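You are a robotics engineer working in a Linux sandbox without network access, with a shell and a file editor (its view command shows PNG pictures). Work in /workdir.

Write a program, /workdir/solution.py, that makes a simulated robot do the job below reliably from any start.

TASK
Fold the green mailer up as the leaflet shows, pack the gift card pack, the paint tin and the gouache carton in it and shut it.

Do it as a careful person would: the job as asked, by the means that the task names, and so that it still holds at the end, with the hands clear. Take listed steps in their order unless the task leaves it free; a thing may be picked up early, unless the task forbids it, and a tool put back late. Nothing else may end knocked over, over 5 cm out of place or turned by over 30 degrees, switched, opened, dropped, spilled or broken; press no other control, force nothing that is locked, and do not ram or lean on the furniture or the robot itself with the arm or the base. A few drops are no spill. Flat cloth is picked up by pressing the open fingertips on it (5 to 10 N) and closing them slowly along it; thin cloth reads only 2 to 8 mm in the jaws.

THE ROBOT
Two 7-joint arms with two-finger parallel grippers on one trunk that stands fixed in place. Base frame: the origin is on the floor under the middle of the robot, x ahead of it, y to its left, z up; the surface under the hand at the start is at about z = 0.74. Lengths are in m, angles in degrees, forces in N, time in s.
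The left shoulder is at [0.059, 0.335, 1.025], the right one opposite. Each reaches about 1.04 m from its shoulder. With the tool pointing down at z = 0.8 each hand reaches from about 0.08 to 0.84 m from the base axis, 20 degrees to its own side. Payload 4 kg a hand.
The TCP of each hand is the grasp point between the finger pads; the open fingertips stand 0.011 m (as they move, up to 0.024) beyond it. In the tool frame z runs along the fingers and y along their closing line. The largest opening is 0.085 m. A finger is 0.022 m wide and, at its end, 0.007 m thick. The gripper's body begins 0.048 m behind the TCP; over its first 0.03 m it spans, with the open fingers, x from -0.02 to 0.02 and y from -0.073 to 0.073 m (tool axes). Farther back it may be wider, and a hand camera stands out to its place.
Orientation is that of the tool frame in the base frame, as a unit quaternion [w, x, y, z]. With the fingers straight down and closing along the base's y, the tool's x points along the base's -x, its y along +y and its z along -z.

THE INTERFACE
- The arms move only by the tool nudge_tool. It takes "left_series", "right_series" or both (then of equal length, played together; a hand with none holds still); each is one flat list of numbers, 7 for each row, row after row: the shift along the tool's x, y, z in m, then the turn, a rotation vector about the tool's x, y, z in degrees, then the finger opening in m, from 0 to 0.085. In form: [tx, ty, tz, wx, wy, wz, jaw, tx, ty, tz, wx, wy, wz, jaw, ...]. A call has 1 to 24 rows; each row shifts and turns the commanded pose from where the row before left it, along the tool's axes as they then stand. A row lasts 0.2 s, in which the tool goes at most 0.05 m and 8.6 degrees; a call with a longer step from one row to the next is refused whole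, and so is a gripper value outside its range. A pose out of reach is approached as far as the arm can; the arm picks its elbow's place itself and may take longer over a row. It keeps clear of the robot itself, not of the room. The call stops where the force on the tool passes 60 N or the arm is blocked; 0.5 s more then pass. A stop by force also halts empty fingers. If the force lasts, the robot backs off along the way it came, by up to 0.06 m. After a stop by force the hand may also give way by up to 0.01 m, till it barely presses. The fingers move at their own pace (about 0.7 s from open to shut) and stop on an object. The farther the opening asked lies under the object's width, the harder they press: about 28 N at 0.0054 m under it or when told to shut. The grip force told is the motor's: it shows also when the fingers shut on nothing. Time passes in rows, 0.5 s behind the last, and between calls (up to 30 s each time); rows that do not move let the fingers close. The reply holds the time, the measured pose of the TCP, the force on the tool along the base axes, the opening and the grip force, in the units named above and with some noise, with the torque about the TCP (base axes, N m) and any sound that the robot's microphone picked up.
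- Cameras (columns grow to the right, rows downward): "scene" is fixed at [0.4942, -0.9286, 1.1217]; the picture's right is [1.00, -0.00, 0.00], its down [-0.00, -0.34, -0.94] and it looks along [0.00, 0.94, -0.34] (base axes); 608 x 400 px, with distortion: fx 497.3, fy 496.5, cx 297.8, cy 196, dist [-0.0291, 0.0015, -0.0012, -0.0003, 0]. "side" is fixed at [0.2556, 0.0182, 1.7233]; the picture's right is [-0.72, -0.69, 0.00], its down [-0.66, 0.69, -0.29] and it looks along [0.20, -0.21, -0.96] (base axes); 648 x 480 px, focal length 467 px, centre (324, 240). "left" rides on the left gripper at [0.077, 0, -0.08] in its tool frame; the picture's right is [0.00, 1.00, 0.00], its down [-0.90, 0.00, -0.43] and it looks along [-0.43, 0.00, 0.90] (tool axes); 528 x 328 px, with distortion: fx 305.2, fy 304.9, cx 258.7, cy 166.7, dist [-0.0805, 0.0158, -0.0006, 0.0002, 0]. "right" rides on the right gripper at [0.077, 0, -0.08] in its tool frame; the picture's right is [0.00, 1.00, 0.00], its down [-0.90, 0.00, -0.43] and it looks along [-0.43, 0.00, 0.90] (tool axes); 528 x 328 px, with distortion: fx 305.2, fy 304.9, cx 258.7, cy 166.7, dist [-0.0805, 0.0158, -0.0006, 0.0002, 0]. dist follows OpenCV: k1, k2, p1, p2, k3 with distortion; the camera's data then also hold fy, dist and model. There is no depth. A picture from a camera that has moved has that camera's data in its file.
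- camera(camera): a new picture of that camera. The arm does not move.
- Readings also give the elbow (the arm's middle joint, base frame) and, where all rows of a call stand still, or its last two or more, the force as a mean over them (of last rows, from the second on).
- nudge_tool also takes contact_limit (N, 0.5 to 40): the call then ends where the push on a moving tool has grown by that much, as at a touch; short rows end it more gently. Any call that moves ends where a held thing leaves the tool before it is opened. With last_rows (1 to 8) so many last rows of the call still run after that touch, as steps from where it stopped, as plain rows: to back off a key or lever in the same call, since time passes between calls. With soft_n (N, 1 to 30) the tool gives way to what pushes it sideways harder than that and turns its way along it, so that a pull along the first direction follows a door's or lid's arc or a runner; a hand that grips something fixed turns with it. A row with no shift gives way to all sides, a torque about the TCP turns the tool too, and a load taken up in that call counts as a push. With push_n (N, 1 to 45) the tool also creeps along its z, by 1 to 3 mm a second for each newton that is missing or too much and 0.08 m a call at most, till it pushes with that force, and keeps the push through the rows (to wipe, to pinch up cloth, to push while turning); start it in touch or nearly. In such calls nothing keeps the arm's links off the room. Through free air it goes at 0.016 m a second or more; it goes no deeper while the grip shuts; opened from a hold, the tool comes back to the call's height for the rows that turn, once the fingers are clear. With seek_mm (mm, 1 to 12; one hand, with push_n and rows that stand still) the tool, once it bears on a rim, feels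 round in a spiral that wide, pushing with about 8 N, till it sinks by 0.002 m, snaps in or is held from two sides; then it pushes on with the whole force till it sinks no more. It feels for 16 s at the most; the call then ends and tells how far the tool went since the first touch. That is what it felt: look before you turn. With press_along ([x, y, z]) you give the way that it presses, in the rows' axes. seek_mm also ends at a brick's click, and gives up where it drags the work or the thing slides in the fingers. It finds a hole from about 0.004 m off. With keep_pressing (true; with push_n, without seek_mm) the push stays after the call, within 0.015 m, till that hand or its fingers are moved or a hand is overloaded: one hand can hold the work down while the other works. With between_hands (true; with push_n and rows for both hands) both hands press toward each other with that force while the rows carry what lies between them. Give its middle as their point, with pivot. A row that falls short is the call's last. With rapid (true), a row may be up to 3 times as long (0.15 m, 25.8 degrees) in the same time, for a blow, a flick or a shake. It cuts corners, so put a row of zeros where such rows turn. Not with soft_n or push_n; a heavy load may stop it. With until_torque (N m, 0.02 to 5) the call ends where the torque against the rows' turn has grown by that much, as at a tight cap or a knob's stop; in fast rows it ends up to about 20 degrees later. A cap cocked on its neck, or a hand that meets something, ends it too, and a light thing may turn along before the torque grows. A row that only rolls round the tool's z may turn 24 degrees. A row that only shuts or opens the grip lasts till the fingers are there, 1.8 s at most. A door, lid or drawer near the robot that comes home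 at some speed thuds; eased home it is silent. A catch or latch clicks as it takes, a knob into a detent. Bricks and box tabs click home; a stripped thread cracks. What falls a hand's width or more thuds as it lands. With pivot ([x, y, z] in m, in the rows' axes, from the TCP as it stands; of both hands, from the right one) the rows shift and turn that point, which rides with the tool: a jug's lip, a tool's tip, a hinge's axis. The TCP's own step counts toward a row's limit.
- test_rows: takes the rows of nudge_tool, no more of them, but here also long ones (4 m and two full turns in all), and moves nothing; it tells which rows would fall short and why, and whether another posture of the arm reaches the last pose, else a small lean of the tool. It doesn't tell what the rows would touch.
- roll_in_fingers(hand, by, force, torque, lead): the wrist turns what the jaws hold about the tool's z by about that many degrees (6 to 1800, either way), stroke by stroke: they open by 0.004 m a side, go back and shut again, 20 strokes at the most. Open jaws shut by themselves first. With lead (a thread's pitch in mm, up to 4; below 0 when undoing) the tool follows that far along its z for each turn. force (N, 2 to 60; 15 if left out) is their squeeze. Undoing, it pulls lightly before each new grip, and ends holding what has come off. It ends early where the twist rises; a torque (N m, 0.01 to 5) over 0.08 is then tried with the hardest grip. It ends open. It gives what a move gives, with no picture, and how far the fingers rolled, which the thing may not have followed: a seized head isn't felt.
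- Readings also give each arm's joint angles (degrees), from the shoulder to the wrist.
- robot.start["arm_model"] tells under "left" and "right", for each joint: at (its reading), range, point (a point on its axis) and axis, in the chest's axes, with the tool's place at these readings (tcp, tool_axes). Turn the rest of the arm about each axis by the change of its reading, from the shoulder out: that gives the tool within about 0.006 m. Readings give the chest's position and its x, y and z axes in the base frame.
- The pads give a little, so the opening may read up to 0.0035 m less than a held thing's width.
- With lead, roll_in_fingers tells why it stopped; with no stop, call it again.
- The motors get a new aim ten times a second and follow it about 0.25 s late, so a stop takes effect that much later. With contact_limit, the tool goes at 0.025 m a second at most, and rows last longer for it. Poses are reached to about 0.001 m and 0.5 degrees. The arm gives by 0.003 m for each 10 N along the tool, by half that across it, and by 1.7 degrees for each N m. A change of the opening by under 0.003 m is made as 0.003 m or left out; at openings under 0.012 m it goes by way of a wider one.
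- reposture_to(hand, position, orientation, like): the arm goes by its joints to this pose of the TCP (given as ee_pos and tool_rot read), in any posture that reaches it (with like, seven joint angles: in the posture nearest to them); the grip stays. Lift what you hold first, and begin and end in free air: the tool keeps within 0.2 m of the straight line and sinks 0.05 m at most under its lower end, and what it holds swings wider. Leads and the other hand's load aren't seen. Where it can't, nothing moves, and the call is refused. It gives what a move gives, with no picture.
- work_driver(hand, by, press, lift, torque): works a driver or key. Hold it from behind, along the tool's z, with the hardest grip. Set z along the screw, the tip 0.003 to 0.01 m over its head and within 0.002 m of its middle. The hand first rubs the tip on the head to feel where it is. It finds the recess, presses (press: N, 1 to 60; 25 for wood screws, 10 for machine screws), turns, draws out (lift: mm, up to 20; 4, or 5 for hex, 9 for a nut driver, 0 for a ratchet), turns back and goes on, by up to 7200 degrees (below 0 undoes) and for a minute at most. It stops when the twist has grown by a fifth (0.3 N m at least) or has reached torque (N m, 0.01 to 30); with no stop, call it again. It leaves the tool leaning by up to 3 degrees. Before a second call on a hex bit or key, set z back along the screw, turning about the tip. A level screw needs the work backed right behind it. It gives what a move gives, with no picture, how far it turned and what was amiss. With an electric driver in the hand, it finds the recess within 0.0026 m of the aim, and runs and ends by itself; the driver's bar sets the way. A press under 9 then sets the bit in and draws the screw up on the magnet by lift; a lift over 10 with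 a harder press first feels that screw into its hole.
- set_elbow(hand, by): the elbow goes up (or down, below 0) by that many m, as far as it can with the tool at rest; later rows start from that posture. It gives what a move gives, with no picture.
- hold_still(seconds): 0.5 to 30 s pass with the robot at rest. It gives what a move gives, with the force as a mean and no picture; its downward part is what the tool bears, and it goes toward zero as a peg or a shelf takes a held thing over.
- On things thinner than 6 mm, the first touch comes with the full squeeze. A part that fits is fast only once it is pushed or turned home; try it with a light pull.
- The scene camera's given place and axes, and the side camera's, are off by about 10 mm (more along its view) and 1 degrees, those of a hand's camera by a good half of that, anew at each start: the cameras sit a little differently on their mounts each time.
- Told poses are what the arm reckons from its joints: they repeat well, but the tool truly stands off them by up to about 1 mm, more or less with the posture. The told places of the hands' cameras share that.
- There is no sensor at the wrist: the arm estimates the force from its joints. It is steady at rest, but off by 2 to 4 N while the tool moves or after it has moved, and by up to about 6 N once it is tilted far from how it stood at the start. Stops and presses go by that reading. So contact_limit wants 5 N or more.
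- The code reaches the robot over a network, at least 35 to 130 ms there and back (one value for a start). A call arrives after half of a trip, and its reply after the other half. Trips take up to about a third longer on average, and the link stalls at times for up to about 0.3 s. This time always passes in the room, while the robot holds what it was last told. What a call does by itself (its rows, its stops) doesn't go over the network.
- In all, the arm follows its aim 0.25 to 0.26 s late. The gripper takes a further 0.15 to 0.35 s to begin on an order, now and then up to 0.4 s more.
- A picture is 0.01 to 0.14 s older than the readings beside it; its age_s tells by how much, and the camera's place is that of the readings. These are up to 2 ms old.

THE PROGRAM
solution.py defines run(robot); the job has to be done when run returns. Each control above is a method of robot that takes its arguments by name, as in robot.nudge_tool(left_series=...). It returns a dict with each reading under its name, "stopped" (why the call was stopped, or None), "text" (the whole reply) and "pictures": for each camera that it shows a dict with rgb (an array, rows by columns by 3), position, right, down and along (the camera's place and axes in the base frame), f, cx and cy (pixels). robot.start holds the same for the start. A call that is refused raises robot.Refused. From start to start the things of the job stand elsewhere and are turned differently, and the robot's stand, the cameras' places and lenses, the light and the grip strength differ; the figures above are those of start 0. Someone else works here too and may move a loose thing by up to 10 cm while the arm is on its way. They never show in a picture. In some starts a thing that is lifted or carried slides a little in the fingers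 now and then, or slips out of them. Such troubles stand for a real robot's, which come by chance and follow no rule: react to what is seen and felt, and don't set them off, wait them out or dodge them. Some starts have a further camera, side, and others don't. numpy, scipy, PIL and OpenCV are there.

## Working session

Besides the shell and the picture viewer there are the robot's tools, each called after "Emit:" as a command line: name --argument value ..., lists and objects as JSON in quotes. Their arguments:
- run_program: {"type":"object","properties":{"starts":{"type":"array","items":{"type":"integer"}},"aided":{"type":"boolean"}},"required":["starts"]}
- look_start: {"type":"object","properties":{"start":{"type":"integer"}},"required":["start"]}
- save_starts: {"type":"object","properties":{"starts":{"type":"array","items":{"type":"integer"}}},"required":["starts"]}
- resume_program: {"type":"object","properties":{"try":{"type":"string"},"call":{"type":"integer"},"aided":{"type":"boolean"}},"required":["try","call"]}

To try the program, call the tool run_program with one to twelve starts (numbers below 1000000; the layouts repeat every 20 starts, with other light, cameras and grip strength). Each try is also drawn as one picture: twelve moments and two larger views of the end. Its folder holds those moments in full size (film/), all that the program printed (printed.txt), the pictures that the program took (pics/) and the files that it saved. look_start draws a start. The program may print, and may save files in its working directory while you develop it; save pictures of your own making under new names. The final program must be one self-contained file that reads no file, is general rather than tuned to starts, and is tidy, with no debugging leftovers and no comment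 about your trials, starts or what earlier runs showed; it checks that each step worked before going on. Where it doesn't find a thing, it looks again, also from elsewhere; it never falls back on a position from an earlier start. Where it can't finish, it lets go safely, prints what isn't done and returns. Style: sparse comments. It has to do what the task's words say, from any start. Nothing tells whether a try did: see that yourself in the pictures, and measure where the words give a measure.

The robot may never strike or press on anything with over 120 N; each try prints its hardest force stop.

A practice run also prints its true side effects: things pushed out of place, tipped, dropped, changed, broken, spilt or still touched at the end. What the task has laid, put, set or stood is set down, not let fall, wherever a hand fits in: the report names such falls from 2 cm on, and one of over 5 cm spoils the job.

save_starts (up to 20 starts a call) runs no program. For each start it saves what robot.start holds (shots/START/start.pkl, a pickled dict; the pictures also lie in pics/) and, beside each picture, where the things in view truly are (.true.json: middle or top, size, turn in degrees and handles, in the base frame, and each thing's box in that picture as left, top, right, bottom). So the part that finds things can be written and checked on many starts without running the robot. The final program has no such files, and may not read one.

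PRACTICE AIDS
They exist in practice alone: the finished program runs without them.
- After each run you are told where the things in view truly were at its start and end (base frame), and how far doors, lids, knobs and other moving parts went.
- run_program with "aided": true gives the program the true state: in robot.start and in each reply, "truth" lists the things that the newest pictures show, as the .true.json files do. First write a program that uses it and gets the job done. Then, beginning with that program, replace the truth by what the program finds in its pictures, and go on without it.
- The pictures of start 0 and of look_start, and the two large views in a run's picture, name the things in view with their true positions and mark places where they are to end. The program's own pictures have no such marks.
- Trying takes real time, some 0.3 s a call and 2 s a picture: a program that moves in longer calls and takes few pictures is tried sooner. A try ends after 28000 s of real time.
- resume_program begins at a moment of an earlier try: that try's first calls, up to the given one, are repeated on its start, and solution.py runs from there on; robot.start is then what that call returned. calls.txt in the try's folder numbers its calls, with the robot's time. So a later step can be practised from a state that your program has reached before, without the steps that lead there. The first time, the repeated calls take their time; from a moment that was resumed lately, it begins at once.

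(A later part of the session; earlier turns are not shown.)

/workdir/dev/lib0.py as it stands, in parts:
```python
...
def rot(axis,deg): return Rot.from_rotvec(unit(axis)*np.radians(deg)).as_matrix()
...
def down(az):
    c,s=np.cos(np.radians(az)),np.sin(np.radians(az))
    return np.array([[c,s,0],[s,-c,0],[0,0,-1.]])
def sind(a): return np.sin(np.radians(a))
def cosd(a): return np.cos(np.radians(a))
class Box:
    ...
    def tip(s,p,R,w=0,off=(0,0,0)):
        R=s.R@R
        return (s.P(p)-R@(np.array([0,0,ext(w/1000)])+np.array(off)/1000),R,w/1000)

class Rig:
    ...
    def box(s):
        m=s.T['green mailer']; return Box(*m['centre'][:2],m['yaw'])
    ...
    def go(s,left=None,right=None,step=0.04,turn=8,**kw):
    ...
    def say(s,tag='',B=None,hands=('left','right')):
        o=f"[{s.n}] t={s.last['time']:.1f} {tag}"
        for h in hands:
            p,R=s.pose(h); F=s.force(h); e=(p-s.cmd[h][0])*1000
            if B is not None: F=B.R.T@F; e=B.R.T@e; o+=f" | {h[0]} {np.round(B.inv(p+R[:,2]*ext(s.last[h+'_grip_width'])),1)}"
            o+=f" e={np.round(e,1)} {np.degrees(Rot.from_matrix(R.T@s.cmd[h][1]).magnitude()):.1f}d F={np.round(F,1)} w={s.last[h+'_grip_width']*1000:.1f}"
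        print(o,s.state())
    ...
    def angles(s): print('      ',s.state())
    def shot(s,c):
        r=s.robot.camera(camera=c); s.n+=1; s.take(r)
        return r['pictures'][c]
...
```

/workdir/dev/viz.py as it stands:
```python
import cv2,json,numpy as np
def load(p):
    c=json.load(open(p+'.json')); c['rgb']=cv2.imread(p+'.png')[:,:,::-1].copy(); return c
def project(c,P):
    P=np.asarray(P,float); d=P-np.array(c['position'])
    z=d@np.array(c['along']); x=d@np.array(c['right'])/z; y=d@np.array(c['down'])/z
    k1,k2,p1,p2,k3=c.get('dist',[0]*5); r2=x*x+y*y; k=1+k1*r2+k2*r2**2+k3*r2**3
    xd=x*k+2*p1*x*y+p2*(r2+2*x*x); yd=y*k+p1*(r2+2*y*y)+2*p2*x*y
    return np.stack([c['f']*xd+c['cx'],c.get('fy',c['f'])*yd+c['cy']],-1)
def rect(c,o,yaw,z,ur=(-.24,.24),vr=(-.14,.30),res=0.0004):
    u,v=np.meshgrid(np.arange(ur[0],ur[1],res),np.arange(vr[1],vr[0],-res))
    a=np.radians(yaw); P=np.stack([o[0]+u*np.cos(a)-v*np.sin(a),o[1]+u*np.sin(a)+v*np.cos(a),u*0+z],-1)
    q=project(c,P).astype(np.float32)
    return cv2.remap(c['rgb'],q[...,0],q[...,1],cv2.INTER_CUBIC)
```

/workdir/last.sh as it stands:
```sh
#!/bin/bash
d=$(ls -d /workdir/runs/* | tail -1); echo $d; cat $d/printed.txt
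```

```bash
cd /workdir; cat > dev/e4.py <<'EOF'
def run(robot):
    g=Rig(robot); g.shot('side'); B=g.box()
    T=lambda v,z,t=15:B.tip((0,v,z),rot(X,t)@down(270),50,(-11,0,0))
    A=lambda a,t=15,r=50:T(-54-r*cosd(a),r*sind(a),t)
    def back(a,tag):
        g.go(left=A(a,r=56),step=0.01); g.go(left=g.cmd['left']); g.say(tag,B,('left',))
    for dw in (0,3,5,10,20,30,60,120):
        g.go(left=[A(a) for a in (70,90,105,120)],step=0.02); g.say('120',B,('left',))
        t=time.time()
        for k in range(0,dw,30): robot.hold_still(seconds=min(30,dw-k))
        g.go(left=[A(a) for a in (105,90,70)],step=0.02); back(45,'rest after dwell %d (real %.1f)'%(dw,time.time()-t))
    for k in range(3):
        robot.hold_still(seconds=30); g.go(left=g.cmd['left']); g.angles()
EOF
cat dev/lib0.py dev/e4.py > solution.py
```

```text
(no output)
```

Emit:
resume_program --try "runs/014_start4" --call 31 --aided true

```text
start 4: the program ran to its end; ended at 435 s after 50 calls; force stops 0; side effects: mailer is still touched; picture: runs/016_start4/film.png
truly, at the start (base frame, m): green mailer middle [0.453, -0.18, 0.741], turned -98.0 degrees; gift card pack middle [0.484, 0.228, 0.752], turned -92.0 degrees; green mailer inside top [0.457, -0.181, 0.743], turned -98.0 degrees; paint tin middle [0.394, 0.227, 0.752], turned -87.0 degrees; gouache carton middle [0.567, 0.228, 0.753], turned -88.0 degrees; green mailer back wall middle [0.538, -0.192, 0.741], turned to -0.0 degrees (shut 90.0, open 0.0); green mailer left back ear middle [0.551, -0.084, 0.741], turned to 0.0 degrees (shut 90.0, open 0.0); goods tray middle [0.479, 0.228, 0.745], turned -90.0 degrees; green mailer left outer wall middle [0.469, -0.061, 0.741], turned to -0.0 degrees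 (shut 90.0, open 0.0); green mailer lid middle [0.621, -0.203, 0.741], turned to -0.0 degrees (shut 90.0, open 0.0); green mailer left lid wing middle [0.635, -0.104, 0.741], turned to 0.0 degrees (shut 90.0, open 0.0); green mailer left wall top middle [0.474, -0.027, 0.741], turned to 0.0 degrees (shut 90.0, open 0.0); green mailer right back ear middle [0.522, -0.299, 0.741], turned to 0.0 degrees (shut 90.0, open 0.0); green mailer front wall middle [0.369, -0.169, 0.741], turned to 0.0 degrees (shut 90.0, open 0.0); green mailer left inner wall middle [0.479, 0.007, 0.741], turned to 0.0 degrees (shut 90.0, open 0.0); green mailer left front ear middle [0.385, -0.061, 0.741], turned to -0.0 degrees (shut 90.0, open 0.0)
truly, at the end (base frame, m): green mailer middle [0.382, -0.136, 0.741], turned -95.0 degrees; gift card pack middle [0.484, 0.228, 0.752], turned -92.0 degrees; green mailer inside top [0.386, -0.136, 0.743], turned -95.0 degrees; paint tin middle [0.394, 0.227, 0.752], turned -87.0 degrees; gouache carton middle [0.567, 0.228, 0.753], turned -88.0 degrees; green mailer front wall middle [0.318, -0.13, 0.771], turned to 71.3 degrees (shut 90.0, open 0.0); green mailer back wall middle [0.467, -0.143, 0.741], turned to 0.0 degrees (shut 90.0, open 0.0); green mailer right front ear middle [0.309, -0.239, 0.77], turned to 0.0 degrees (shut 90.0, open 0.0); green mailer left front ear middle [0.328, -0.022, 0.77], turned to 0.0 degrees (shut 90.0, open 0.0); green mailer right outer wall middle [0.372, -0.255, 0.742], turned to 0.0 degrees (shut 90.0, open 0.0); green mailer left outer wall middle [0.392, -0.016, 0.742], turned to 0.0 degrees (shut 90.0, open 0.0); green mailer right back ear middle [0.457, -0.251, 0.742], turned to 0.0 degrees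 (shut 90.0, open 0.0); green mailer left back ear middle [0.475, -0.035, 0.742], turned to 0.0 degrees (shut 90.0, open 0.0); green mailer right wall top middle [0.369, -0.29, 0.742], turned to -0.0 degrees (shut 90.0, open 0.0); green mailer left wall top middle [0.395, 0.018, 0.742], turned to -0.0 degrees (shut 90.0, open 0.0); green mailer lid middle [0.551, -0.15, 0.741], turned to -0.0 degrees (shut 90.0, open 0.0)
truly, parts that move: green mailer back wall turns from 90 (shut) to 0 (open) degrees: -0 at the start, -0 to -0 on the way, 0 at the end; green mailer left back ear turns from 90 (shut) to 0 (open) degrees: 0 at the start, 0 to 0.1 on the way, 0 at the end; green mailer left outer wall turns from 90 (shut) to 0 (open) degrees: -0 at the start, -0 to -0 on the way, 0 at the end; green mailer lid turns from 90 (shut) to 0 (open) degrees: -0 at the start, -0 to -0 on the way, -0 at the end; green mailer left lid wing turns from 90 (shut) to 0 (open) degrees: 0 at the start, 0 to 0 on the way, 0 at the end; green mailer left wall top turns from 90 (shut) to 0 (open) degrees: 0 at the start, 0 to 0 on the way, -0 at the end; green mailer right back ear turns from 90 (shut) to 0 (open) degrees: 0 at the start, 0 to 0 on the way, 0 at the end; green mailer front wall turns from 90 (shut) to 0 (open) degrees: 0 at the start, 0 to 122.2 on the way, 71.3 at the end
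[2] t=51.4 120 | l [ -0.  -40.1  40.4] e=[-0.  -0.4 -0.1] 0.2d F=[ 0.5 -3.5 -0.1] w=50.4 [0.382, -0.137, 0.741] -95.0 0 fw=122.0
[5] t=54.5 rest after dwell 0 (real 1.8) | l [   0.3 -104.1   37.2] e=[0.2 0.2 0.4] 0.1d F=[ 1.4  1.1 -0.3] w=50.4 [0.382, -0.137, 0.741] -95.0 0 fw=59.9
[6] t=56.0 120 | l [  0.3 -40.4  40.3] e=[ 0.3 -0.7 -0.2] 0.2d F=[ 2.  -3.7 -0.7] w=50.4 [0.382, -0.137, 0.741] -95.0 0 fw=121.7
[9] t=63.5 rest after dwell 3 (real 7.5) | l [   0.1 -105.1   35.8] e=[ 0.1 -0.8 -1. ] 0.1d F=[ 1.6 -0.9 -0.3] w=50.4 [0.382, -0.136, 0.741] -95.0 0 fw=69.1
[10] t=65.0 120 | l [ -0.2 -40.9  39.7] e=[-0.2 -1.3 -0.8] 0.2d F=[ 0.8 -2.9  0.5] w=50.4 [0.382, -0.136, 0.741] -95.0 0 fw=121.5
[13] t=73.6 rest after dwell 5 (real 10.1) | l [  -0.4 -104.4   36.5] e=[-0.4 -0.2 -0.3] 0.1d F=[1.7 1.6 0.2] w=50.4 [0.382, -0.136, 0.741] -95.0 0 fw=70.9
[14] t=75.2 120 | l [  0.1 -41.   40. ] e=[ 0.  -1.3 -0.5] 0.2d F=[ 1.  -2.3  0.2] w=50.4 [0.382, -0.136, 0.741] -95.0 0 fw=121.4
[17] t=88.8 rest after dwell 10 (real 16.2) | l [  -0.1 -104.7   36.6] e=[-0.1 -0.4 -0.2] 0.1d F=[ 0.7  1.8 -0.9] w=50.4 [0.382, -0.136, 0.741] -95.0 0 fw=71.3
[18] t=90.3 120 | l [ -0.4 -40.9  40.1] e=[-0.4 -1.2 -0.4] 0.2d F=[ 0.7 -2.7  0.9] w=50.4 [0.382, -0.136, 0.741] -95.0 0 fw=121.6
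[21] t=113.9 rest after dwell 20 (real 29.5) | l [  -0.5 -105.1   36.2] e=[-0.5 -0.9 -0.6] 0.1d F=[ 0.4  0.7 -0.3] w=50.4 [0.382, -0.136, 0.741] -95.0 0 fw=71.3
[22] t=115.5 120 | l [ -0.3 -41.4  40.8] e=[-0.3 -1.7  0.3] 0.2d F=[ 0.1 -2.6  1.9] w=50.4 [0.382, -0.136, 0.741] -95.0 0 fw=120.4
[25] t=149.0 rest after dwell 30 (real 41.3) | l [   0.2 -105.4   36.3] e=[ 0.2 -1.1 -0.5] 0.1d F=[-0.   0.5 -1.7] w=50.4 [0.382, -0.136, 0.741] -95.0 0 fw=71.3
[26] t=150.6 120 | l [  0.  -40.9  40.7] e=[ 0.  -1.2  0.2] 0.2d F=[ 0.7 -2.4  1.1] w=50.4 [0.382, -0.136, 0.741] -95.0 0 fw=120.8
[29] t=214.7 rest after dwell 60 (real 83.0) | l [  -0.2 -105.8   36.8] e=[-0.2 -1.5  0. ] 0.1d F=[ 1.7  0.7 -1. ] w=50.4 [0.382, -0.136, 0.741] -95.0 0 fw=71.3
[30] t=216.3 120 | l [  0.2 -41.3  41. ] e=[ 0.2 -1.7  0.5] 0.1d F=[ 1.2 -2.6  0.6] w=50.4 [0.382, -0.136, 0.741] -95.0 0 fw=119.9
[33] t=341.5 rest after dwell 120 (real 163.5) | l [  -0.5 -105.7   37. ] e=[-0.5 -1.5  0.2] 0.1d F=[ 1.   0.8 -0.5] w=50.4 [0.382, -0.136, 0.741] -95.0 0 fw=71.3
       [0.382, -0.136, 0.741] -95.0 0 fw=71.3
       [0.382, -0.136, 0.741] -95.0 0 fw=71.3
       [0.382, -0.136, 0.741] -95.0 0 fw=71.3
```

```bash
cd /workdir; ./last.sh | cut -c1-200
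```

```text
/workdir/runs/016_start4
[2] t=51.4 120 | l [ -0.  -40.1  40.4] e=[-0.  -0.4 -0.1] 0.2d F=[ 0.5 -3.5 -0.1] w=50.4 [0.382, -0.137, 0.741] -95.0 0 fw=122.0
[5] t=54.5 rest after dwell 0 (real 1.8) | l [   0.3 -104.1   37.2] e=[0.2 0.2 0.4] 0.1d F=[ 1.4  1.1 -0.3] w=50.4 [0.382, -0.137, 0.741] -95.0 0 fw=59.9
[6] t=56.0 120 | l [  0.3 -40.4  40.3] e=[ 0.3 -0.7 -0.2] 0.2d F=[ 2.  -3.7 -0.7] w=50.4 [0.382, -0.137, 0.741] -95.0 0 fw=121.7
[9] t=63.5 rest after dwell 3 (real 7.5) | l [   0.1 -105.1   35.8] e=[ 0.1 -0.8 -1. ] 0.1d F=[ 1.6 -0.9 -0.3] w=50.4 [0.382, -0.136, 0.741] -95.0 0 fw=69.1
[10] t=65.0 120 | l [ -0.2 -40.9  39.7] e=[-0.2 -1.3 -0.8] 0.2d F=[ 0.8 -2.9  0.5] w=50.4 [0.382, -0.136, 0.741] -95.0 0 fw=121.5
[13] t=73.6 rest after dwell 5 (real 10.1) | l [  -0.4 -104.4   36.5] e=[-0.4 -0.2 -0.3] 0.1d F=[1.7 1.6 0.2] w=50.4 [0.382, -0.136, 0.741] -95.0 0 fw=70.9
[14] t=75.2 120 | l [  0.1 -41.   40. ] e=[ 0.  -1.3 -0.5] 0.2d F=[ 1.  -2.3  0.2] w=50.4 [0.382, -0.136, 0.741] -95.0 0 fw=121.4
[17] t=88.8 rest after dwell 10 (real 16.2) | l [  -0.1 -104.7   36.6] e=[-0.1 -0.4 -0.2] 0.1d F=[ 0.7  1.8 -0.9] w=50.4 [0.382, -0.136, 0.741] -95.0 0 fw=71.3
[18] t=90.3 120 | l [ -0.4 -40.9  40.1] e=[-0.4 -1.2 -0.4] 0.2d F=[ 0.7 -2.7  0.9] w=50.4 [0.382, -0.136, 0.741] -95.0 0 fw=121.6
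[21] t=113.9 rest after dwell 20 (real 29.5) | l [  -0.5 -105.1   36.2] e=[-0.5 -0.9 -0.6] 0.1d F=[ 0.4  0.7 -0.3] w=50.4 [0.382, -0.136, 0.741] -95.0 0 fw=71.3
[22] t=115.5 120 | l [ -0.3 -41.4  40.8] e=[-0.3 -1.7  0.3] 0.2d F=[ 0.1 -2.6  1.9] w=50.4 [0.382, -0.136, 0.741] -95.0 0 fw=120.4
[25] t=149.0 rest after dwell 30 (real 41.3) | l [   0.2 -105.4   36.3] e=[ 0.2 -1.1 -0.5] 0.1d F=[-0.   0.5 -1.7] w=50.4 [0.382, -0.136, 0.741] -95.0 0 fw=71.3
[26] t=150.6 120 | l [  0.  -40.9  40.7] e=[ 0.  -1.2  0.2] 0.2d F=[ 0.7 -2.4  1.1] w=50.4 [0.382, -0.136, 0.741] -95.0 0 fw=120.8
[29] t=214.7 rest after dwell 60 (real 83.0) | l [  -0.2 -105.8   36.8] e=[-0.2 -1.5  0. ] 0.1d F=[ 1.7  0.7 -1. ] w=50.4 [0.382, -0.136, 0.741] -95.0 0 fw=71.3
[30] t=216.3 120 | l [  0.2 -41.3  41. ] e=[ 0.2 -1.7  0.5] 0.1d F=[ 1.2 -2.6  0.6] w=50.4 [0.382, -0.136, 0.741] -95.0 0 fw=119.9
[33] t=341.5 rest after dwell 120 (real 163.5) | l [  -0.5 -105.7   37. ] e=[-0.5 -1.5  0.2] 0.1d F=[ 1.   0.8 -0.5] w=50.4 [0.382, -0.136, 0.741] -95.0 0 fw=71.3
       [0.382, -0.136, 0.741] -95.0 0 fw=71.3
       [0.382, -0.136, 0.741] -95.0 0 fw=71.3
       [0.382, -0.136, 0.741] -95.0 0 fw=71.3
```

```bash
cd /workdir; python3 -c "
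import pickle,numpy as np
s=pickle.load(open('shots/4/start.pkl','rb'))
print([k for k in s])
for h in ('left','right'):
    m=s['arm_model'][h]
    for k,v in m.items():
        if isinstance(v,list) and isinstance(v[0],dict):
            for j in v: print('  ',j)
        else: print(k,v)
print(s['text'])
for i in range(20):
    s=pickle.load(open(f'shots/{i}/start.pkl','rb'))
    print(i,np.round(s['left_ee_pos'],2),np.round(s['right_ee_pos'],2),s['left_joint angles'],s['right_joint angles'],s['chest position'] if 'chest position' in s else '')
"
```

```text
['stopped', 'text', 'time', 'left_ee_pos', 'left_tool_rot', 'left_contact_force', 'left_ft_torque', 'left_grip_width', 'left_grip_force', 'left_joint angles', 'left_elbow', 'right_ee_pos', 'right_tool_rot', 'right_contact_force', 'right_ft_torque', 'right_grip_width', 'right_grip_force', 'right_joint angles', 'right_elbow', 'chest position', 'chest axes', 'pictures', 'arm_model']
at [-23.18, 24.9, -51.11, 85.37, 19.52, 79.06, 150.97]
range [[-175.0, 175.0], [-126.0, 126.0], [-175.0, 175.0], [2.0, 145.0], [-175.0, 175.0], [-117.0, 117.0], [-175.0, 175.0]]
point [[0.06, 0.33, -0.1284], [0.0579, 0.3349, 0.0], [0.1368, 0.3757, 0.1908], [0.2157, 0.4051, 0.3837], [0.392, 0.3004, 0.3462], [0.4829, 0.2498, 0.326], [0.4827, 0.2497, 0.1585]]
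axis [[0.0, 0.0, -1.0], [-0.3937, 0.9192, 0.0], [0.3871, 0.1658, 0.907], [0.4018, 0.8551, -0.3278], [0.8584, -0.4763, -0.1903], [0.4853, 0.8744, 0.0003], [-0.0003, 0.0005, -1.0]]
slides [False, False, False, False, False, False, False]
tcp [0.4827, 0.2497, 0.0165]
tool_axes [[-1.0, 0.0, 0.0003], [0.0, 1.0, 0.0005], [-0.0003, 0.0005, -1.0]]
at [-0.07, 31.05, -36.83, 74.37, 18.2, 80.35, 144.35]
range [[-175.0, 175.0], [-126.0, 126.0], [-175.0, 175.0], [2.0, 145.0], [-175.0, 175.0], [-117.0, 117.0], [-175.0, 175.0]]
point [[0.06, -0.33, -0.1284], [0.06, -0.3354, 0.0], [0.1685, -0.3419, 0.1802], [0.2738, -0.3369, 0.3624], [0.4372, -0.2117, 0.3296], [0.5219, -0.1505, 0.312], [0.5218, -0.1501, 0.1445]]
axis [[0.0, 0.0, 1.0], [0.0012, 1.0, 0.0], [-0.5158, 0.0006, -0.8567], [-0.5126, 0.801, 0.3092], [-0.8, -0.5763, 0.1668], [-0.5844, 0.8115, 0.0013], [0.0, -0.0016, 1.0]]
slides [False, False, False, False, False, False, False]
tcp [0.5218, -0.1498, 0.0025]
tool_axes [[-1.0, -0.0019, 0.0], [-0.0019, 1.0, 0.0016], [0.0, 0.0016, -1.0]]
time: 0.0
left_ee_pos: [0.4827, 0.2497, 1.0412]
left_tool_rot: [0.0, 0.0, 1.0, 0.0]
left_contact_force: [0.0, 0.0, 0.0]
left_ft_torque: [0.0, 0.0, 0.0]
left_grip_width: 0.0851
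left_grip_force: 0.0
left_joint angles: [-23.2, 24.9, -51.1, 85.4, 19.5, 79.1, 151.0]
left_elbow: [0.216, 0.405, 1.4091]
right_ee_pos: [0.5217, -0.1496, 1.0275]
right_tool_rot: [0.0, -0.001, 1.0, 0.001]
right_contact_force: [0.0, 0.0, 0.0]
right_ft_torque: [0.0, 0.0, 0.0]
right_grip_width: 0.0851
right_grip_force: 0.1
right_joint angles: [-0.1, 31.1, -36.8, 74.4, 18.2, 80.3, 144.4]
right_elbow: [0.274, -0.337, 1.3868]
chest position: [0.0, 0.0002, 1.0248]
chest axes: [[1.0, 0.0004, 0.0], [-0.0004, 1.0, 0.0], [0.0, 0.0, 1.0]]
0 [0.5  0.21 1.02] [ 0.48 -0.26  1.05] [-10.0, 25.8, -38.1, 83.5, 16.1, 76.2, 151.0] [-34.5, 35.2, -77.1, 85.4, 34.3, 86.3, 137.7] [-0.0001, 0.0001, 1.0248]
1 [0.44 0.12 1.07] [ 0.49 -0.23  1.  ] [10.6, 20.2, -27.1, 79.4, 9.2, 82.5, 142.6] [-24.7, 32.3, -60.4, 88.4, 28.6, 76.1, 141.1] [0.0001, -0.0, 1.0249]
2 [0.44 0.14 1.06] [ 0.52 -0.28  1.  ] [-4.6, 21.0, -44.8, 83.9, 14.8, 81.1, 139.4] [-28.5, 34.1, -57.4, 85.4, 29.4, 76.2, 149.1] [0.0001, 0.0, 1.0248]
3 [0.44 0.15 1.05] [ 0.43 -0.15  1.07] [3.2, 18.4, -31.6, 86.7, 9.7, 77.6, 144.5] [-5.9, 19.1, -43.3, 85.2, 13.1, 80.9, 142.0] [-0.0001, -0.0001, 1.0248]
4 [0.48 0.25 1.04] [ 0.52 -0.15  1.03] [-23.2, 24.9, -51.1, 85.4, 19.5, 79.1, 151.0] [-0.1, 31.1, -36.8, 74.4, 18.2, 80.3, 144.4] [0.0, 0.0002, 1.0248]
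5 [0.5  0.2  1.04] [ 0.51 -0.18  0.99] [-5.2, 24.6, -32.6, 79.5, 13.2, 79.6, 152.8] [-9.4, 32.3, -45.8, 82.6, 23.4, 74.8, 141.9] [-0.0001, -0.0001, 1.0249]
6 [0.48 0.25 1.07] [ 0.5  -0.22  1.04] [-26.5, 25.6, -57.8, 80.9, 21.6, 85.2, 149.4] [-22.2, 32.7, -62.5, 81.7, 28.9, 82.8, 140.0] [-0.0002, 0.0, 1.025]
7 [0.52 0.16 1.02] [ 0.47 -0.28  1.06] [-2.1, 31.7, -39.3, 76.3, 19.8, 78.8, 143.2] [-39.5, 32.8, -78.4, 86.4, 32.1, 86.7, 141.2] [0.0, 0.0, 1.0249]
8 [0.47 0.27 1.04] [ 0.42 -0.19  1.08] [-31.3, 25.7, -59.3, 88.6, 22.5, 78.5, 149.9] [-17.9, 15.6, -50.9, 88.5, 12.3, 81.6, 146.4] [-0.0001, 0.0, 1.0249]
9 [0.53 0.13 0.98] [ 0.42 -0.19  1.08] [3.1, 34.2, -34.0, 78.5, 19.1, 73.0, 142.0] [-17.1, 16.0, -50.4, 88.0, 12.4, 81.7, 146.0] [-0.0001, 0.0, 1.0249]
10 [0.52 0.16 0.99] [ 0.5  -0.22  1.03] [-3.5, 33.0, -40.3, 80.6, 21.5, 74.2, 141.9] [-20.5, 29.0, -54.5, 83.8, 23.8, 79.2, 145.0] [0.0001, -0.0, 1.025]
11 [0.54 0.32 1.01] [ 0.44 -0.13  1.06] [35.5, 33.6, 59.0, 81.7, -28.8, 80.7, -156.2] [0.3, 20.5, -38.9, 82.8, 12.9, 81.1, 140.6] [0.0001, -0.0, 1.0249]
12 [0.52 0.17 1.04] [ 0.43 -0.16  1.06] [-8.6, 32.5, -49.6, 74.9, 24.3, 83.3, 140.8] [-6.3, 18.8, -43.2, 85.9, 12.9, 80.3, 142.5] [-0.0001, 0.0001, 1.0247]
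13 [0.52 0.17 0.98] [ 0.5  -0.2   1.02] [-5.4, 33.0, -41.8, 82.2, 22.3, 73.2, 141.7] [-12.8, 29.2, -46.6, 81.9, 21.3, 78.0, 145.4] [-0.0001, -0.0, 1.0247]
14 [0.5  0.2  1.05] [ 0.44 -0.15  1.05] [-10.6, 26.9, -43.1, 77.4, 18.2, 82.7, 148.3] [-1.7, 19.8, -38.9, 86.8, 12.6, 77.8, 141.9] [0.0001, 0.0002, 1.0247]
15 [0.46 0.28 1.06] [ 0.45 -0.09  1.07] [-37.2, 25.9, -66.5, 87.0, 23.9, 82.6, 149.7] [19.5, 21.8, -18.6, 75.5, 7.0, 83.7, 142.3] [-0.0001, 0.0001, 1.0248]
16 [0.48 0.25 1.05] [ 0.5  -0.22  1.06] [-27.5, 26.9, -58.7, 85.1, 23.1, 80.9, 148.0] [-22.8, 31.5, -63.6, 78.2, 28.0, 86.8, 141.3] [0.0001, 0.0, 1.0248]
17 [0.52 0.16 0.98] [ 0.48 -0.26  1.04] [2.1, 30.0, -28.5, 82.1, 14.5, 71.6, 148.1] [-35.7, 35.9, -78.4, 86.5, 35.1, 86.0, 137.1] [0.0002, -0.0, 1.0247]
18 [0.45 0.31 1.04] [ 0.46 -0.07  1.07] [-21.5, 14.6, -31.8, 93.1, 7.9, 74.5, 168.3] [23.4, 23.9, -16.4, 73.6, 6.6, 83.4, 140.8] [-0.0, 0.0001, 1.0247]
19 [0.43 0.16 1.08] [ 0.5  -0.22  1.  ] [0.2, 16.5, -33.4, 83.6, 9.1, 82.6, 146.2] [-20.5, 32.0, -56.8, 86.1, 27.1, 76.6, 141.5] [0.0001, 0.0001, 1.025]
```

View /workdir/v/m_side.png

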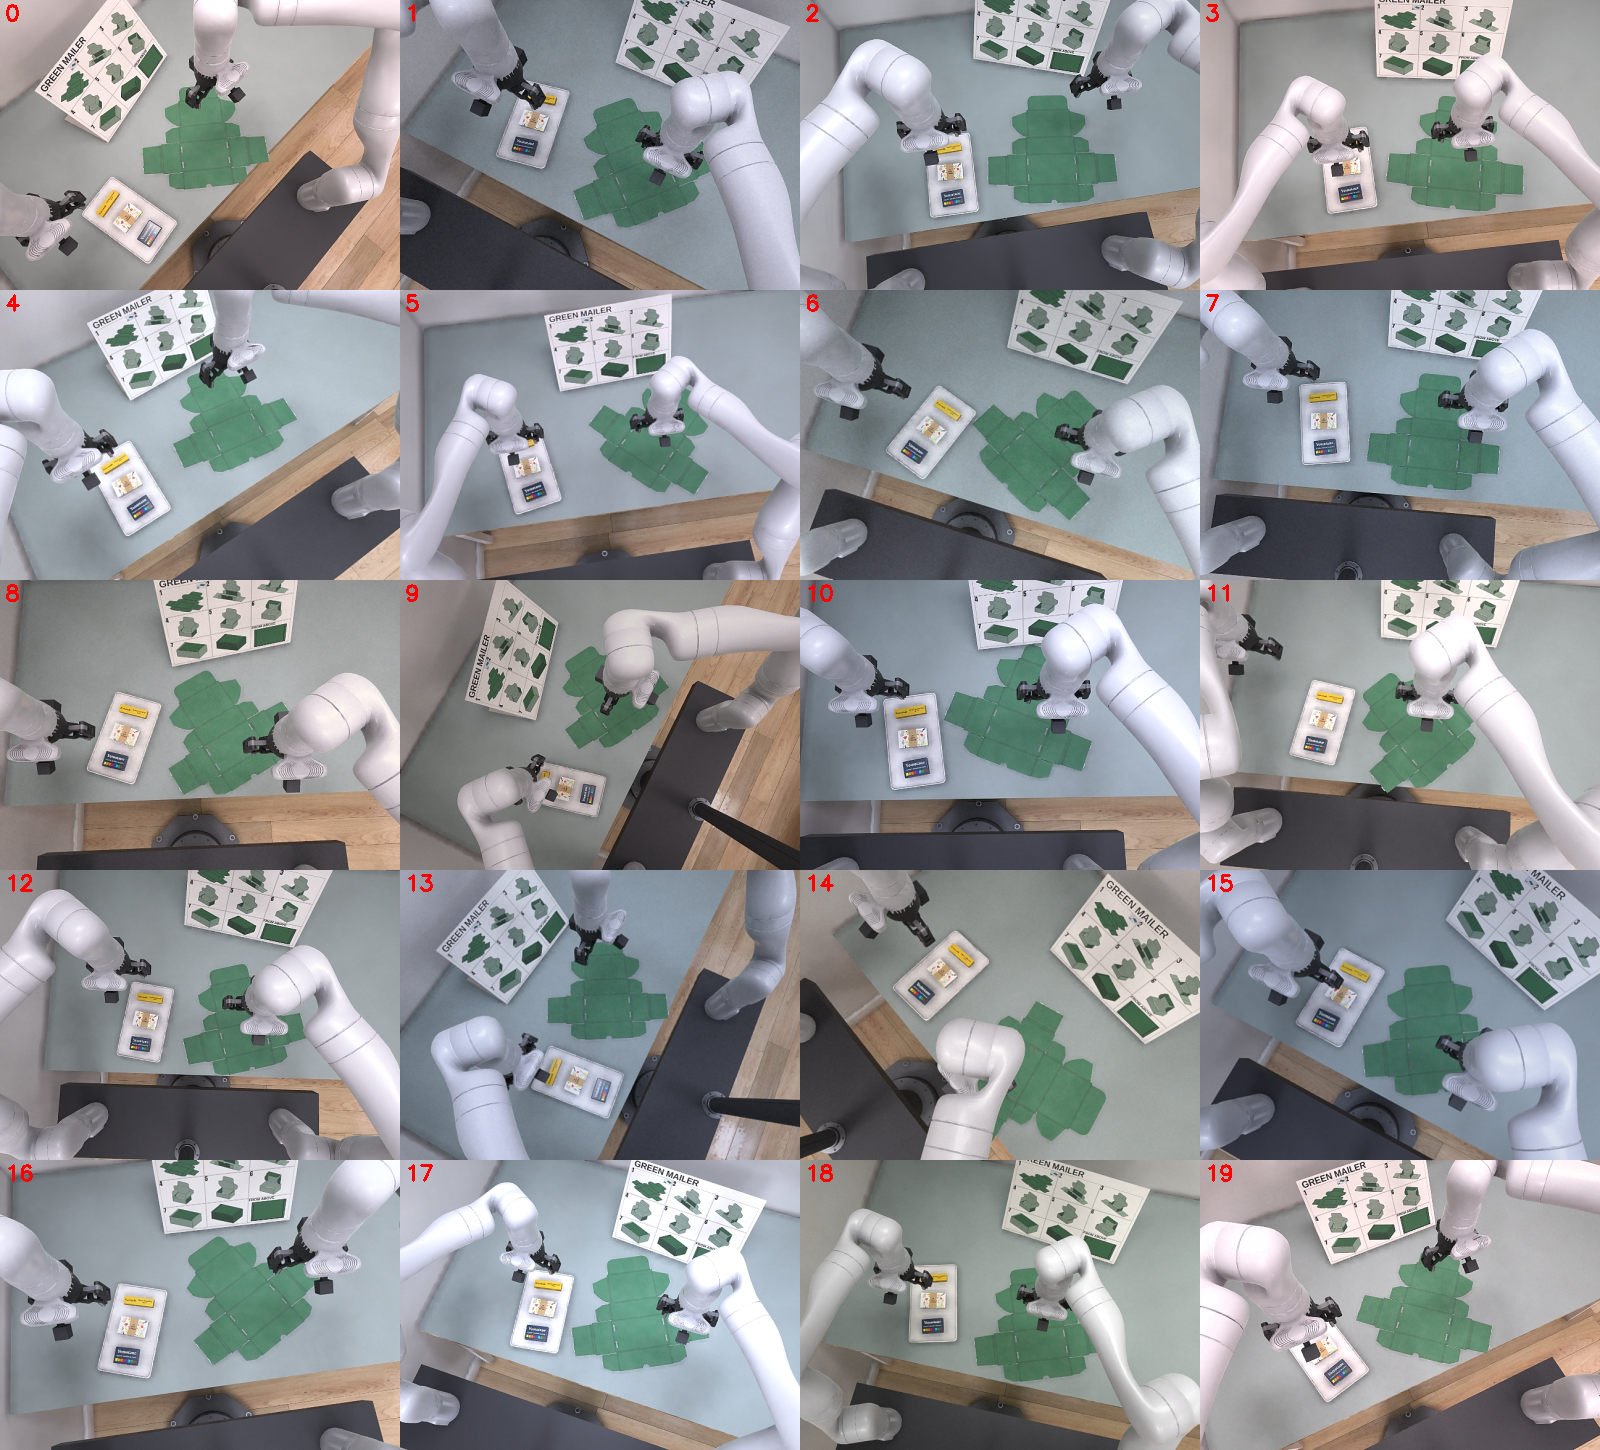

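```bash
cd /workdir; cat > dev/pole.py <<'EOF'
import sys; sys.path.insert(0,'dev')
from viz import *
ims=[]
for i in (9,13,7,15):
    c=load(f'shots/{i}/pics/000_side')
    im=rect(c,(0,0),-90,0.74,ur=(-.5,.5),vr=(-.1,.45),res=0.0015)
    for x in (0,0.1,0.2,0.3): cv2.line(im,(0,int((.45-x)/.0015)),(im.shape[1],int((.45-x)/.0015)),(255,0,0),1)
    cv2.line(im,(333,0),(333,400),(255,0,0),1)
    ims.append(im)
cv2.imwrite('v/a.png',np.vstack([np.hstack(ims[:2]),np.hstack(ims[2:])])[:,:,::-1])
EOF
python3 dev/pole.py; tail -3 runs/016_start4/calls.txt
```

```text
79 404.1 s nudge_tool
80 434.6 s hold_still
81 435.4 s nudge_tool
```

View /workdir/v/a.png

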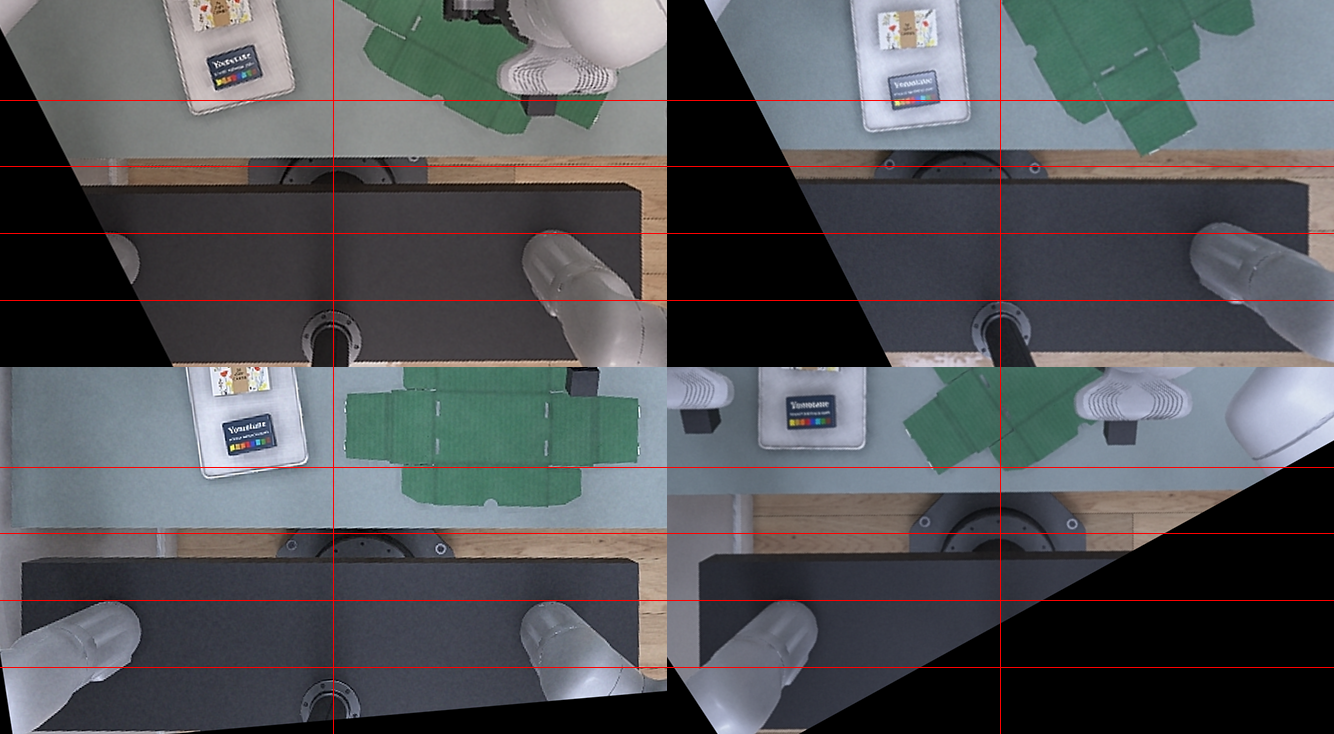

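```bash
cd /workdir; cat > dev/lib1.py <<'EOF'
import numpy as np, time, re
from collections import namedtuple
from scipy.spatial.transform import Rotation as Rot
np.set_printoptions(suppress=True,linewidth=200)
X,Y,Z=np.eye(3)
TABLE=0.740
Pose=namedtuple('Pose','p R jaw')
def sind(a): return np.sin(np.radians(a))
def cosd(a): return np.cos(np.radians(a))
def unit(v):
    v=np.asarray(v,float); return v/np.linalg.norm(v)
def rot(axis,deg): return Rot.from_rotvec(unit(axis)*np.radians(deg)).as_matrix()
def rotvec(R): return np.degrees(Rot.from_matrix(R).as_rotvec())
def fromvec(v): return Rot.from_rotvec(np.radians(v)).as_matrix()
def wrap(a,lo=-180): return (a-lo)%360+lo
def ext(w): return -0.033+np.sqrt(0.0575**2-(w/2-0.0057)**2)
def down(az): return np.array([[cosd(az),sind(az),0],[sind(az),-cosd(az),0],[0,0,-1.]])
def split(R):
    z=-R[:,2]; n=np.cross(Z,z); s=np.linalg.norm(n)
    lean=n/s*np.degrees(np.arctan2(s,z[2])) if s>1e-9 else np.zeros(3)
    x=fromvec(-lean)@R[:,0]
    return np.degrees(np.arctan2(x[1],x[0])),lean
class Frame:
    def __init__(s,x,y,yaw): s.o=np.array([x,y,TABLE]); s.yaw=yaw; s.R=rot(Z,yaw)
    def P(s,p): return s.o+s.R@(np.asarray(p,float)/1000)
    def inv(s,p): return s.R.T@(p-s.o)*1000
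    def tool(s,p,az,lean=0,toward=0,jaw=0,at=(0,0,0)):
        R=s.R@rot((-sind(toward),cosd(toward),0),lean)@down(az)
        return Pose(s.P(p)-R@(Z*ext(jaw/1000)+np.array(at)/1000),R,jaw/1000)
    def turn(s,pose,p,axis,deg):
        Q=rot(s.R@np.asarray(axis,float),deg); c=s.P(p)
        return Pose(c+Q@(pose.p-c),Q@pose.R,pose.jaw)
    def carry(s,pose,other):
        Q=other.R@s.R.T
        return Pose(other.o+Q@(pose.p-s.o),Q@pose.R,pose.jaw)
    def blend(s,other,t):
        o=s.o+(other.o-s.o)*t
        return Frame(o[0],o[1],s.yaw+wrap(other.yaw-s.yaw)*t)
def moved(pose,d): return pose._replace(p=pose.p+np.asarray(d,float)/1000)
def drawn(pose,mm): return pose._replace(p=pose.p-pose.R[:,2]*mm/1000)
def jawed(pose,mm): return pose._replace(jaw=mm/1000)
WORLD=Frame(0,0,0)
AZ0={'left':140,'right':-170}
class Rig:
    def __init__(s,robot):
        s.robot=robot; s.last=robot.start; s.cmd={}; s.n=0; s.T={}; s.fresh={}; s.steady=set()
        for h in AZ0: s.cmd[h]=s.pose(h)
        s.take(robot.start); s.n=0
    def take(s,r):
        s.n+=1
        if 'left_ee_pos' in r: s.last=r
        if r.get('truth'):
            s.fresh={t['name'].replace('green mailer ',''):t for t in r['truth']}; s.T.update(s.fresh)
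        return r
    def box(s):
        m=s.T['green mailer']; return Frame(*m['centre'][:2],m['yaw'])
    def pose(s,h):
        q=s.last[h+'_tool_rot']
        return Pose(np.array(s.last[h+'_ee_pos'],float),Rot.from_quat([*q[1:],q[0]]).as_matrix(),float(np.clip(s.last[h+'_grip_width'],0,0.085)))
    def force(s,h): return np.array(s.last[h+'_contact_force'],float)
    def route(s,h,a,b):
        v=rotvec(a.R.T@b.R)
        if np.linalg.norm(v)<50: return np.linalg.norm(v),lambda t:a.R@fromvec(v*t)
        (a0,l0),(a1,l1)=split(a.R),split(b.R); q7=s.last[h+'_joint angles'][6]
        a0=wrap(a0,(140-q7) if h=='left' else q7-155); a1=wrap(a1,AZ0[h])
        return abs(a1-a0)+np.linalg.norm(l1-l0),lambda t:fromvec(l0+(l1-l0)*t)@down(a0+(a1-a0)*t)
    def go(s,left=None,right=None,step=40,turn=8,**kw):
        way={h:(w if isinstance(w,list) else [w]) for h,w in (('left',left),('right',right)) if w is not None}
        moving=list(way)
        for h in s.steady-set(way): way[h]=[s.cmd[h]]
        cur={h:s.cmd[h] for h in way}; rows={h:[] for h in way}; ends=[]
        for i in range(max(map(len,way.values()))):
            tg={h:w[min(i,len(w)-1)] for h,w in way.items()}; st=dict(cur)
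            rt={h:s.route(h,st[h],tg[h]) for h in way}
            n=max(int(np.ceil(max(np.linalg.norm(tg[h].p-st[h].p)*1000/step,rt[h][0]/turn,1))) for h in way)
            for k in range(1,n+1):
                for h in way:
                    q=Pose(st[h].p+(tg[h].p-st[h].p)*k/n,rt[h][1](k/n),tg[h].jaw)
                    rows[h].append([*(cur[h].R.T@(q.p-cur[h].p)),*rotvec(cur[h].R.T@q.R),q.jaw]); cur[h]=q
                ends.append(dict(cur))
        for a in range(0,len(ends),24):
            b=min(a+24,len(ends))
            s.take(s.robot.nudge_tool(**{h+'_series':[float(x) for r in rows[h][a:b] for x in r] for h in way},**kw))
            notes=[l for l in s.last['text'].split('\n') if not re.match(r'(left_|right_|time|chest|stops so far|stopped in|(left|right) joints allow)',l)]
            if notes: print('   NOTE',s.n,notes)
            if s.last['stopped'] or 'out of reach' in s.last['text']:
                if s.last['stopped'] and 'as was asked' not in s.last['stopped']: print('   STOP',s.n,s.last['stopped'])
                for h in way: s.cmd[h]=s.pose(h)._replace(jaw=ends[b-1][h].jaw)
                return False
            s.cmd.update(ends[b-1])
        return True
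    def wait(s,sec):
        h=next(iter(s.steady),'left')
        s.go(**{h:[s.cmd[h]]*max(1,int((sec-0.5)/0.2))})
    def say(s,tag='',B=None,hands=('left','right')):
        o=f"[{s.n}] t={s.last['time']:.0f} {tag}"
        for h in hands:
            p,R,w=s.pose(h); F=s.force(h); e=(p-s.cmd[h].p)*1000
            if B is not None: F=B.R.T@F; e=B.R.T@e; o+=f" | {h[0]} {np.round(B.inv(p+R[:,2]*ext(w))).astype(int)}"
            o+=f" e={np.round(e,1)} F={np.round(F).astype(int)} w={w*1000:.1f}"
        print(re.sub(r'\[ ','[',re.sub(' +',' ',o)),s.state())
    def state(s):
        m=s.T.get('green mailer')
        if not m: return ''
        return f"{m['centre']} {m['yaw']:.0f} {m.get('tilt')} "+' '.join(''.join(w[0] for w in k.split())+f"={t['now']:.0f}" for k,t in sorted(s.fresh.items()) if 'now' in t and abs(t['now'])>0.7)
    def joints(s): print('   q',s.last['left_joint angles'],s.last['right_joint angles'])
    def shot(s,c): return s.take(s.robot.camera(camera=c))['pictures'][c]
    def hold(s,h,n=15,rows=6,**kw):
        s.take(s.robot.nudge_tool(**{h+'_series':[0,0,0,0,0,0,s.cmd[h].jaw]*rows},push_n=n,keep_pressing=True,**kw))
        s.cmd[h]=s.pose(h)._replace(jaw=s.cmd[h].jaw)
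EOF
cat > dev/e5.py <<'EOF'
def run(robot):
    g=Rig(robot); B=g.box(); EDGE=0.275; over=16
    G=Frame(EDGE+0.117-over/1000,-0.2,-90)
    L=lambda F,z:F.tool((-85,0,z),90+45,10,180); R=lambda F,z:F.tool((65,-10,z),45,10,0)
    g.go(left=L(B,120),right=R(B,120)); g.joints()
    g.go(left=L(B,15),right=R(B,15))
    g.go(left=L(B,1),right=R(B,1),step=5); g.say('down',B)
    way=[B.blend(G,t) for t in np.linspace(0,1,9)]
    g.go(left=[L(F,1) for F in way],right=[R(F,1) for F in way],step=12); g.say('drag',G)
    g.go(left=L(G,80),right=R(G,20)); g.say('up',G)
    B=g.box()
    g.go(right=B.tool((50,0,20),45,15,45)); g.go(right=B.tool((50,0,-3),45,15,45),step=6); g.steady={'right'}; g.say('held',B)
    def H(a,r=63,dip=12,jaw=50,lean=20,gap=0):
        return B.tool((-40,-54-r*cosd(a)-gap,1.35+r*sind(a)),180,lean,-90,jaw,(0,-jaw/2,-dip))
    print(H(0).R[:,1],B.R@Y)
    g.go(left=drawn(H(0,gap=3),80)); g.joints(); g.go(left=drawn(H(0,gap=3),20)); g.go(left=H(0,gap=3),step=6); g.say('low',B)
    g.go(left=H(0,gap=-1.5),step=2); g.say('in',B)
    for a in (8,20,35,50,70):
        g.go(left=H(a,gap=-1.5),step=4); g.say(a,B)
    g.shot('scene')
    P=lambda a,jaw,r=36:B.turn(B.tool((-40,-54,1.35+r),180,0,0,jaw),(0,-54,1.35),X,90-a)
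    g.go(left=P(70,20),step=6); g.say('fork',B)
    g.go(left=[P(70,0)]); g.say('pinch',B); g.shot('scene')
    def test(a,back):
        g.go(left=P(a,0),step=8,turn=6); g.wait(5); g.say(f'at {a}',B,('left',))
    g.steady={'left','right'}
    cur=70
    def sweep(a,jaw):
        nonlocal cur
        g.go(left=[P(x,jaw) for x in np.linspace(cur,a,int(abs(a-cur)/6)+2)[1:]]); cur=a
    for a,rest in ((110,64),(50,60),(35,55),(110,64)):
        sweep(a,0); g.wait(6); g.say(f'at {a}',B,('left',))
        sweep(rest,0); g.go(left=P(rest,50)); g.wait(1); g.say('rest',B,('left',)); g.go(left=P(rest,0))
EOF
cat dev/lib1.py dev/e5.py > solution.py; python3 -c "
exec(open('dev/lib1.py').read())
B=Frame(0.4,-0.2,-90)
print(ext(0.085),ext(0),ext(0.05))
t=B.tool((0,0,0),180,20,-90,50,(0,-25,0)); print(B.R.T@t.R, B.inv(t.p))
print(split(t.R))
"
```

```text
0.011181557238286656 0.0242167807552994 0.021164194815394423
[[-1.          0.         -0.        ]
 [ 0.          0.93969262  0.34202014]
 [ 0.          0.34202014 -0.93969262]] [ 0.         16.25373458 28.43834128]
(np.float64(90.00000000000001), array([  0., -20.,   0.]))
```

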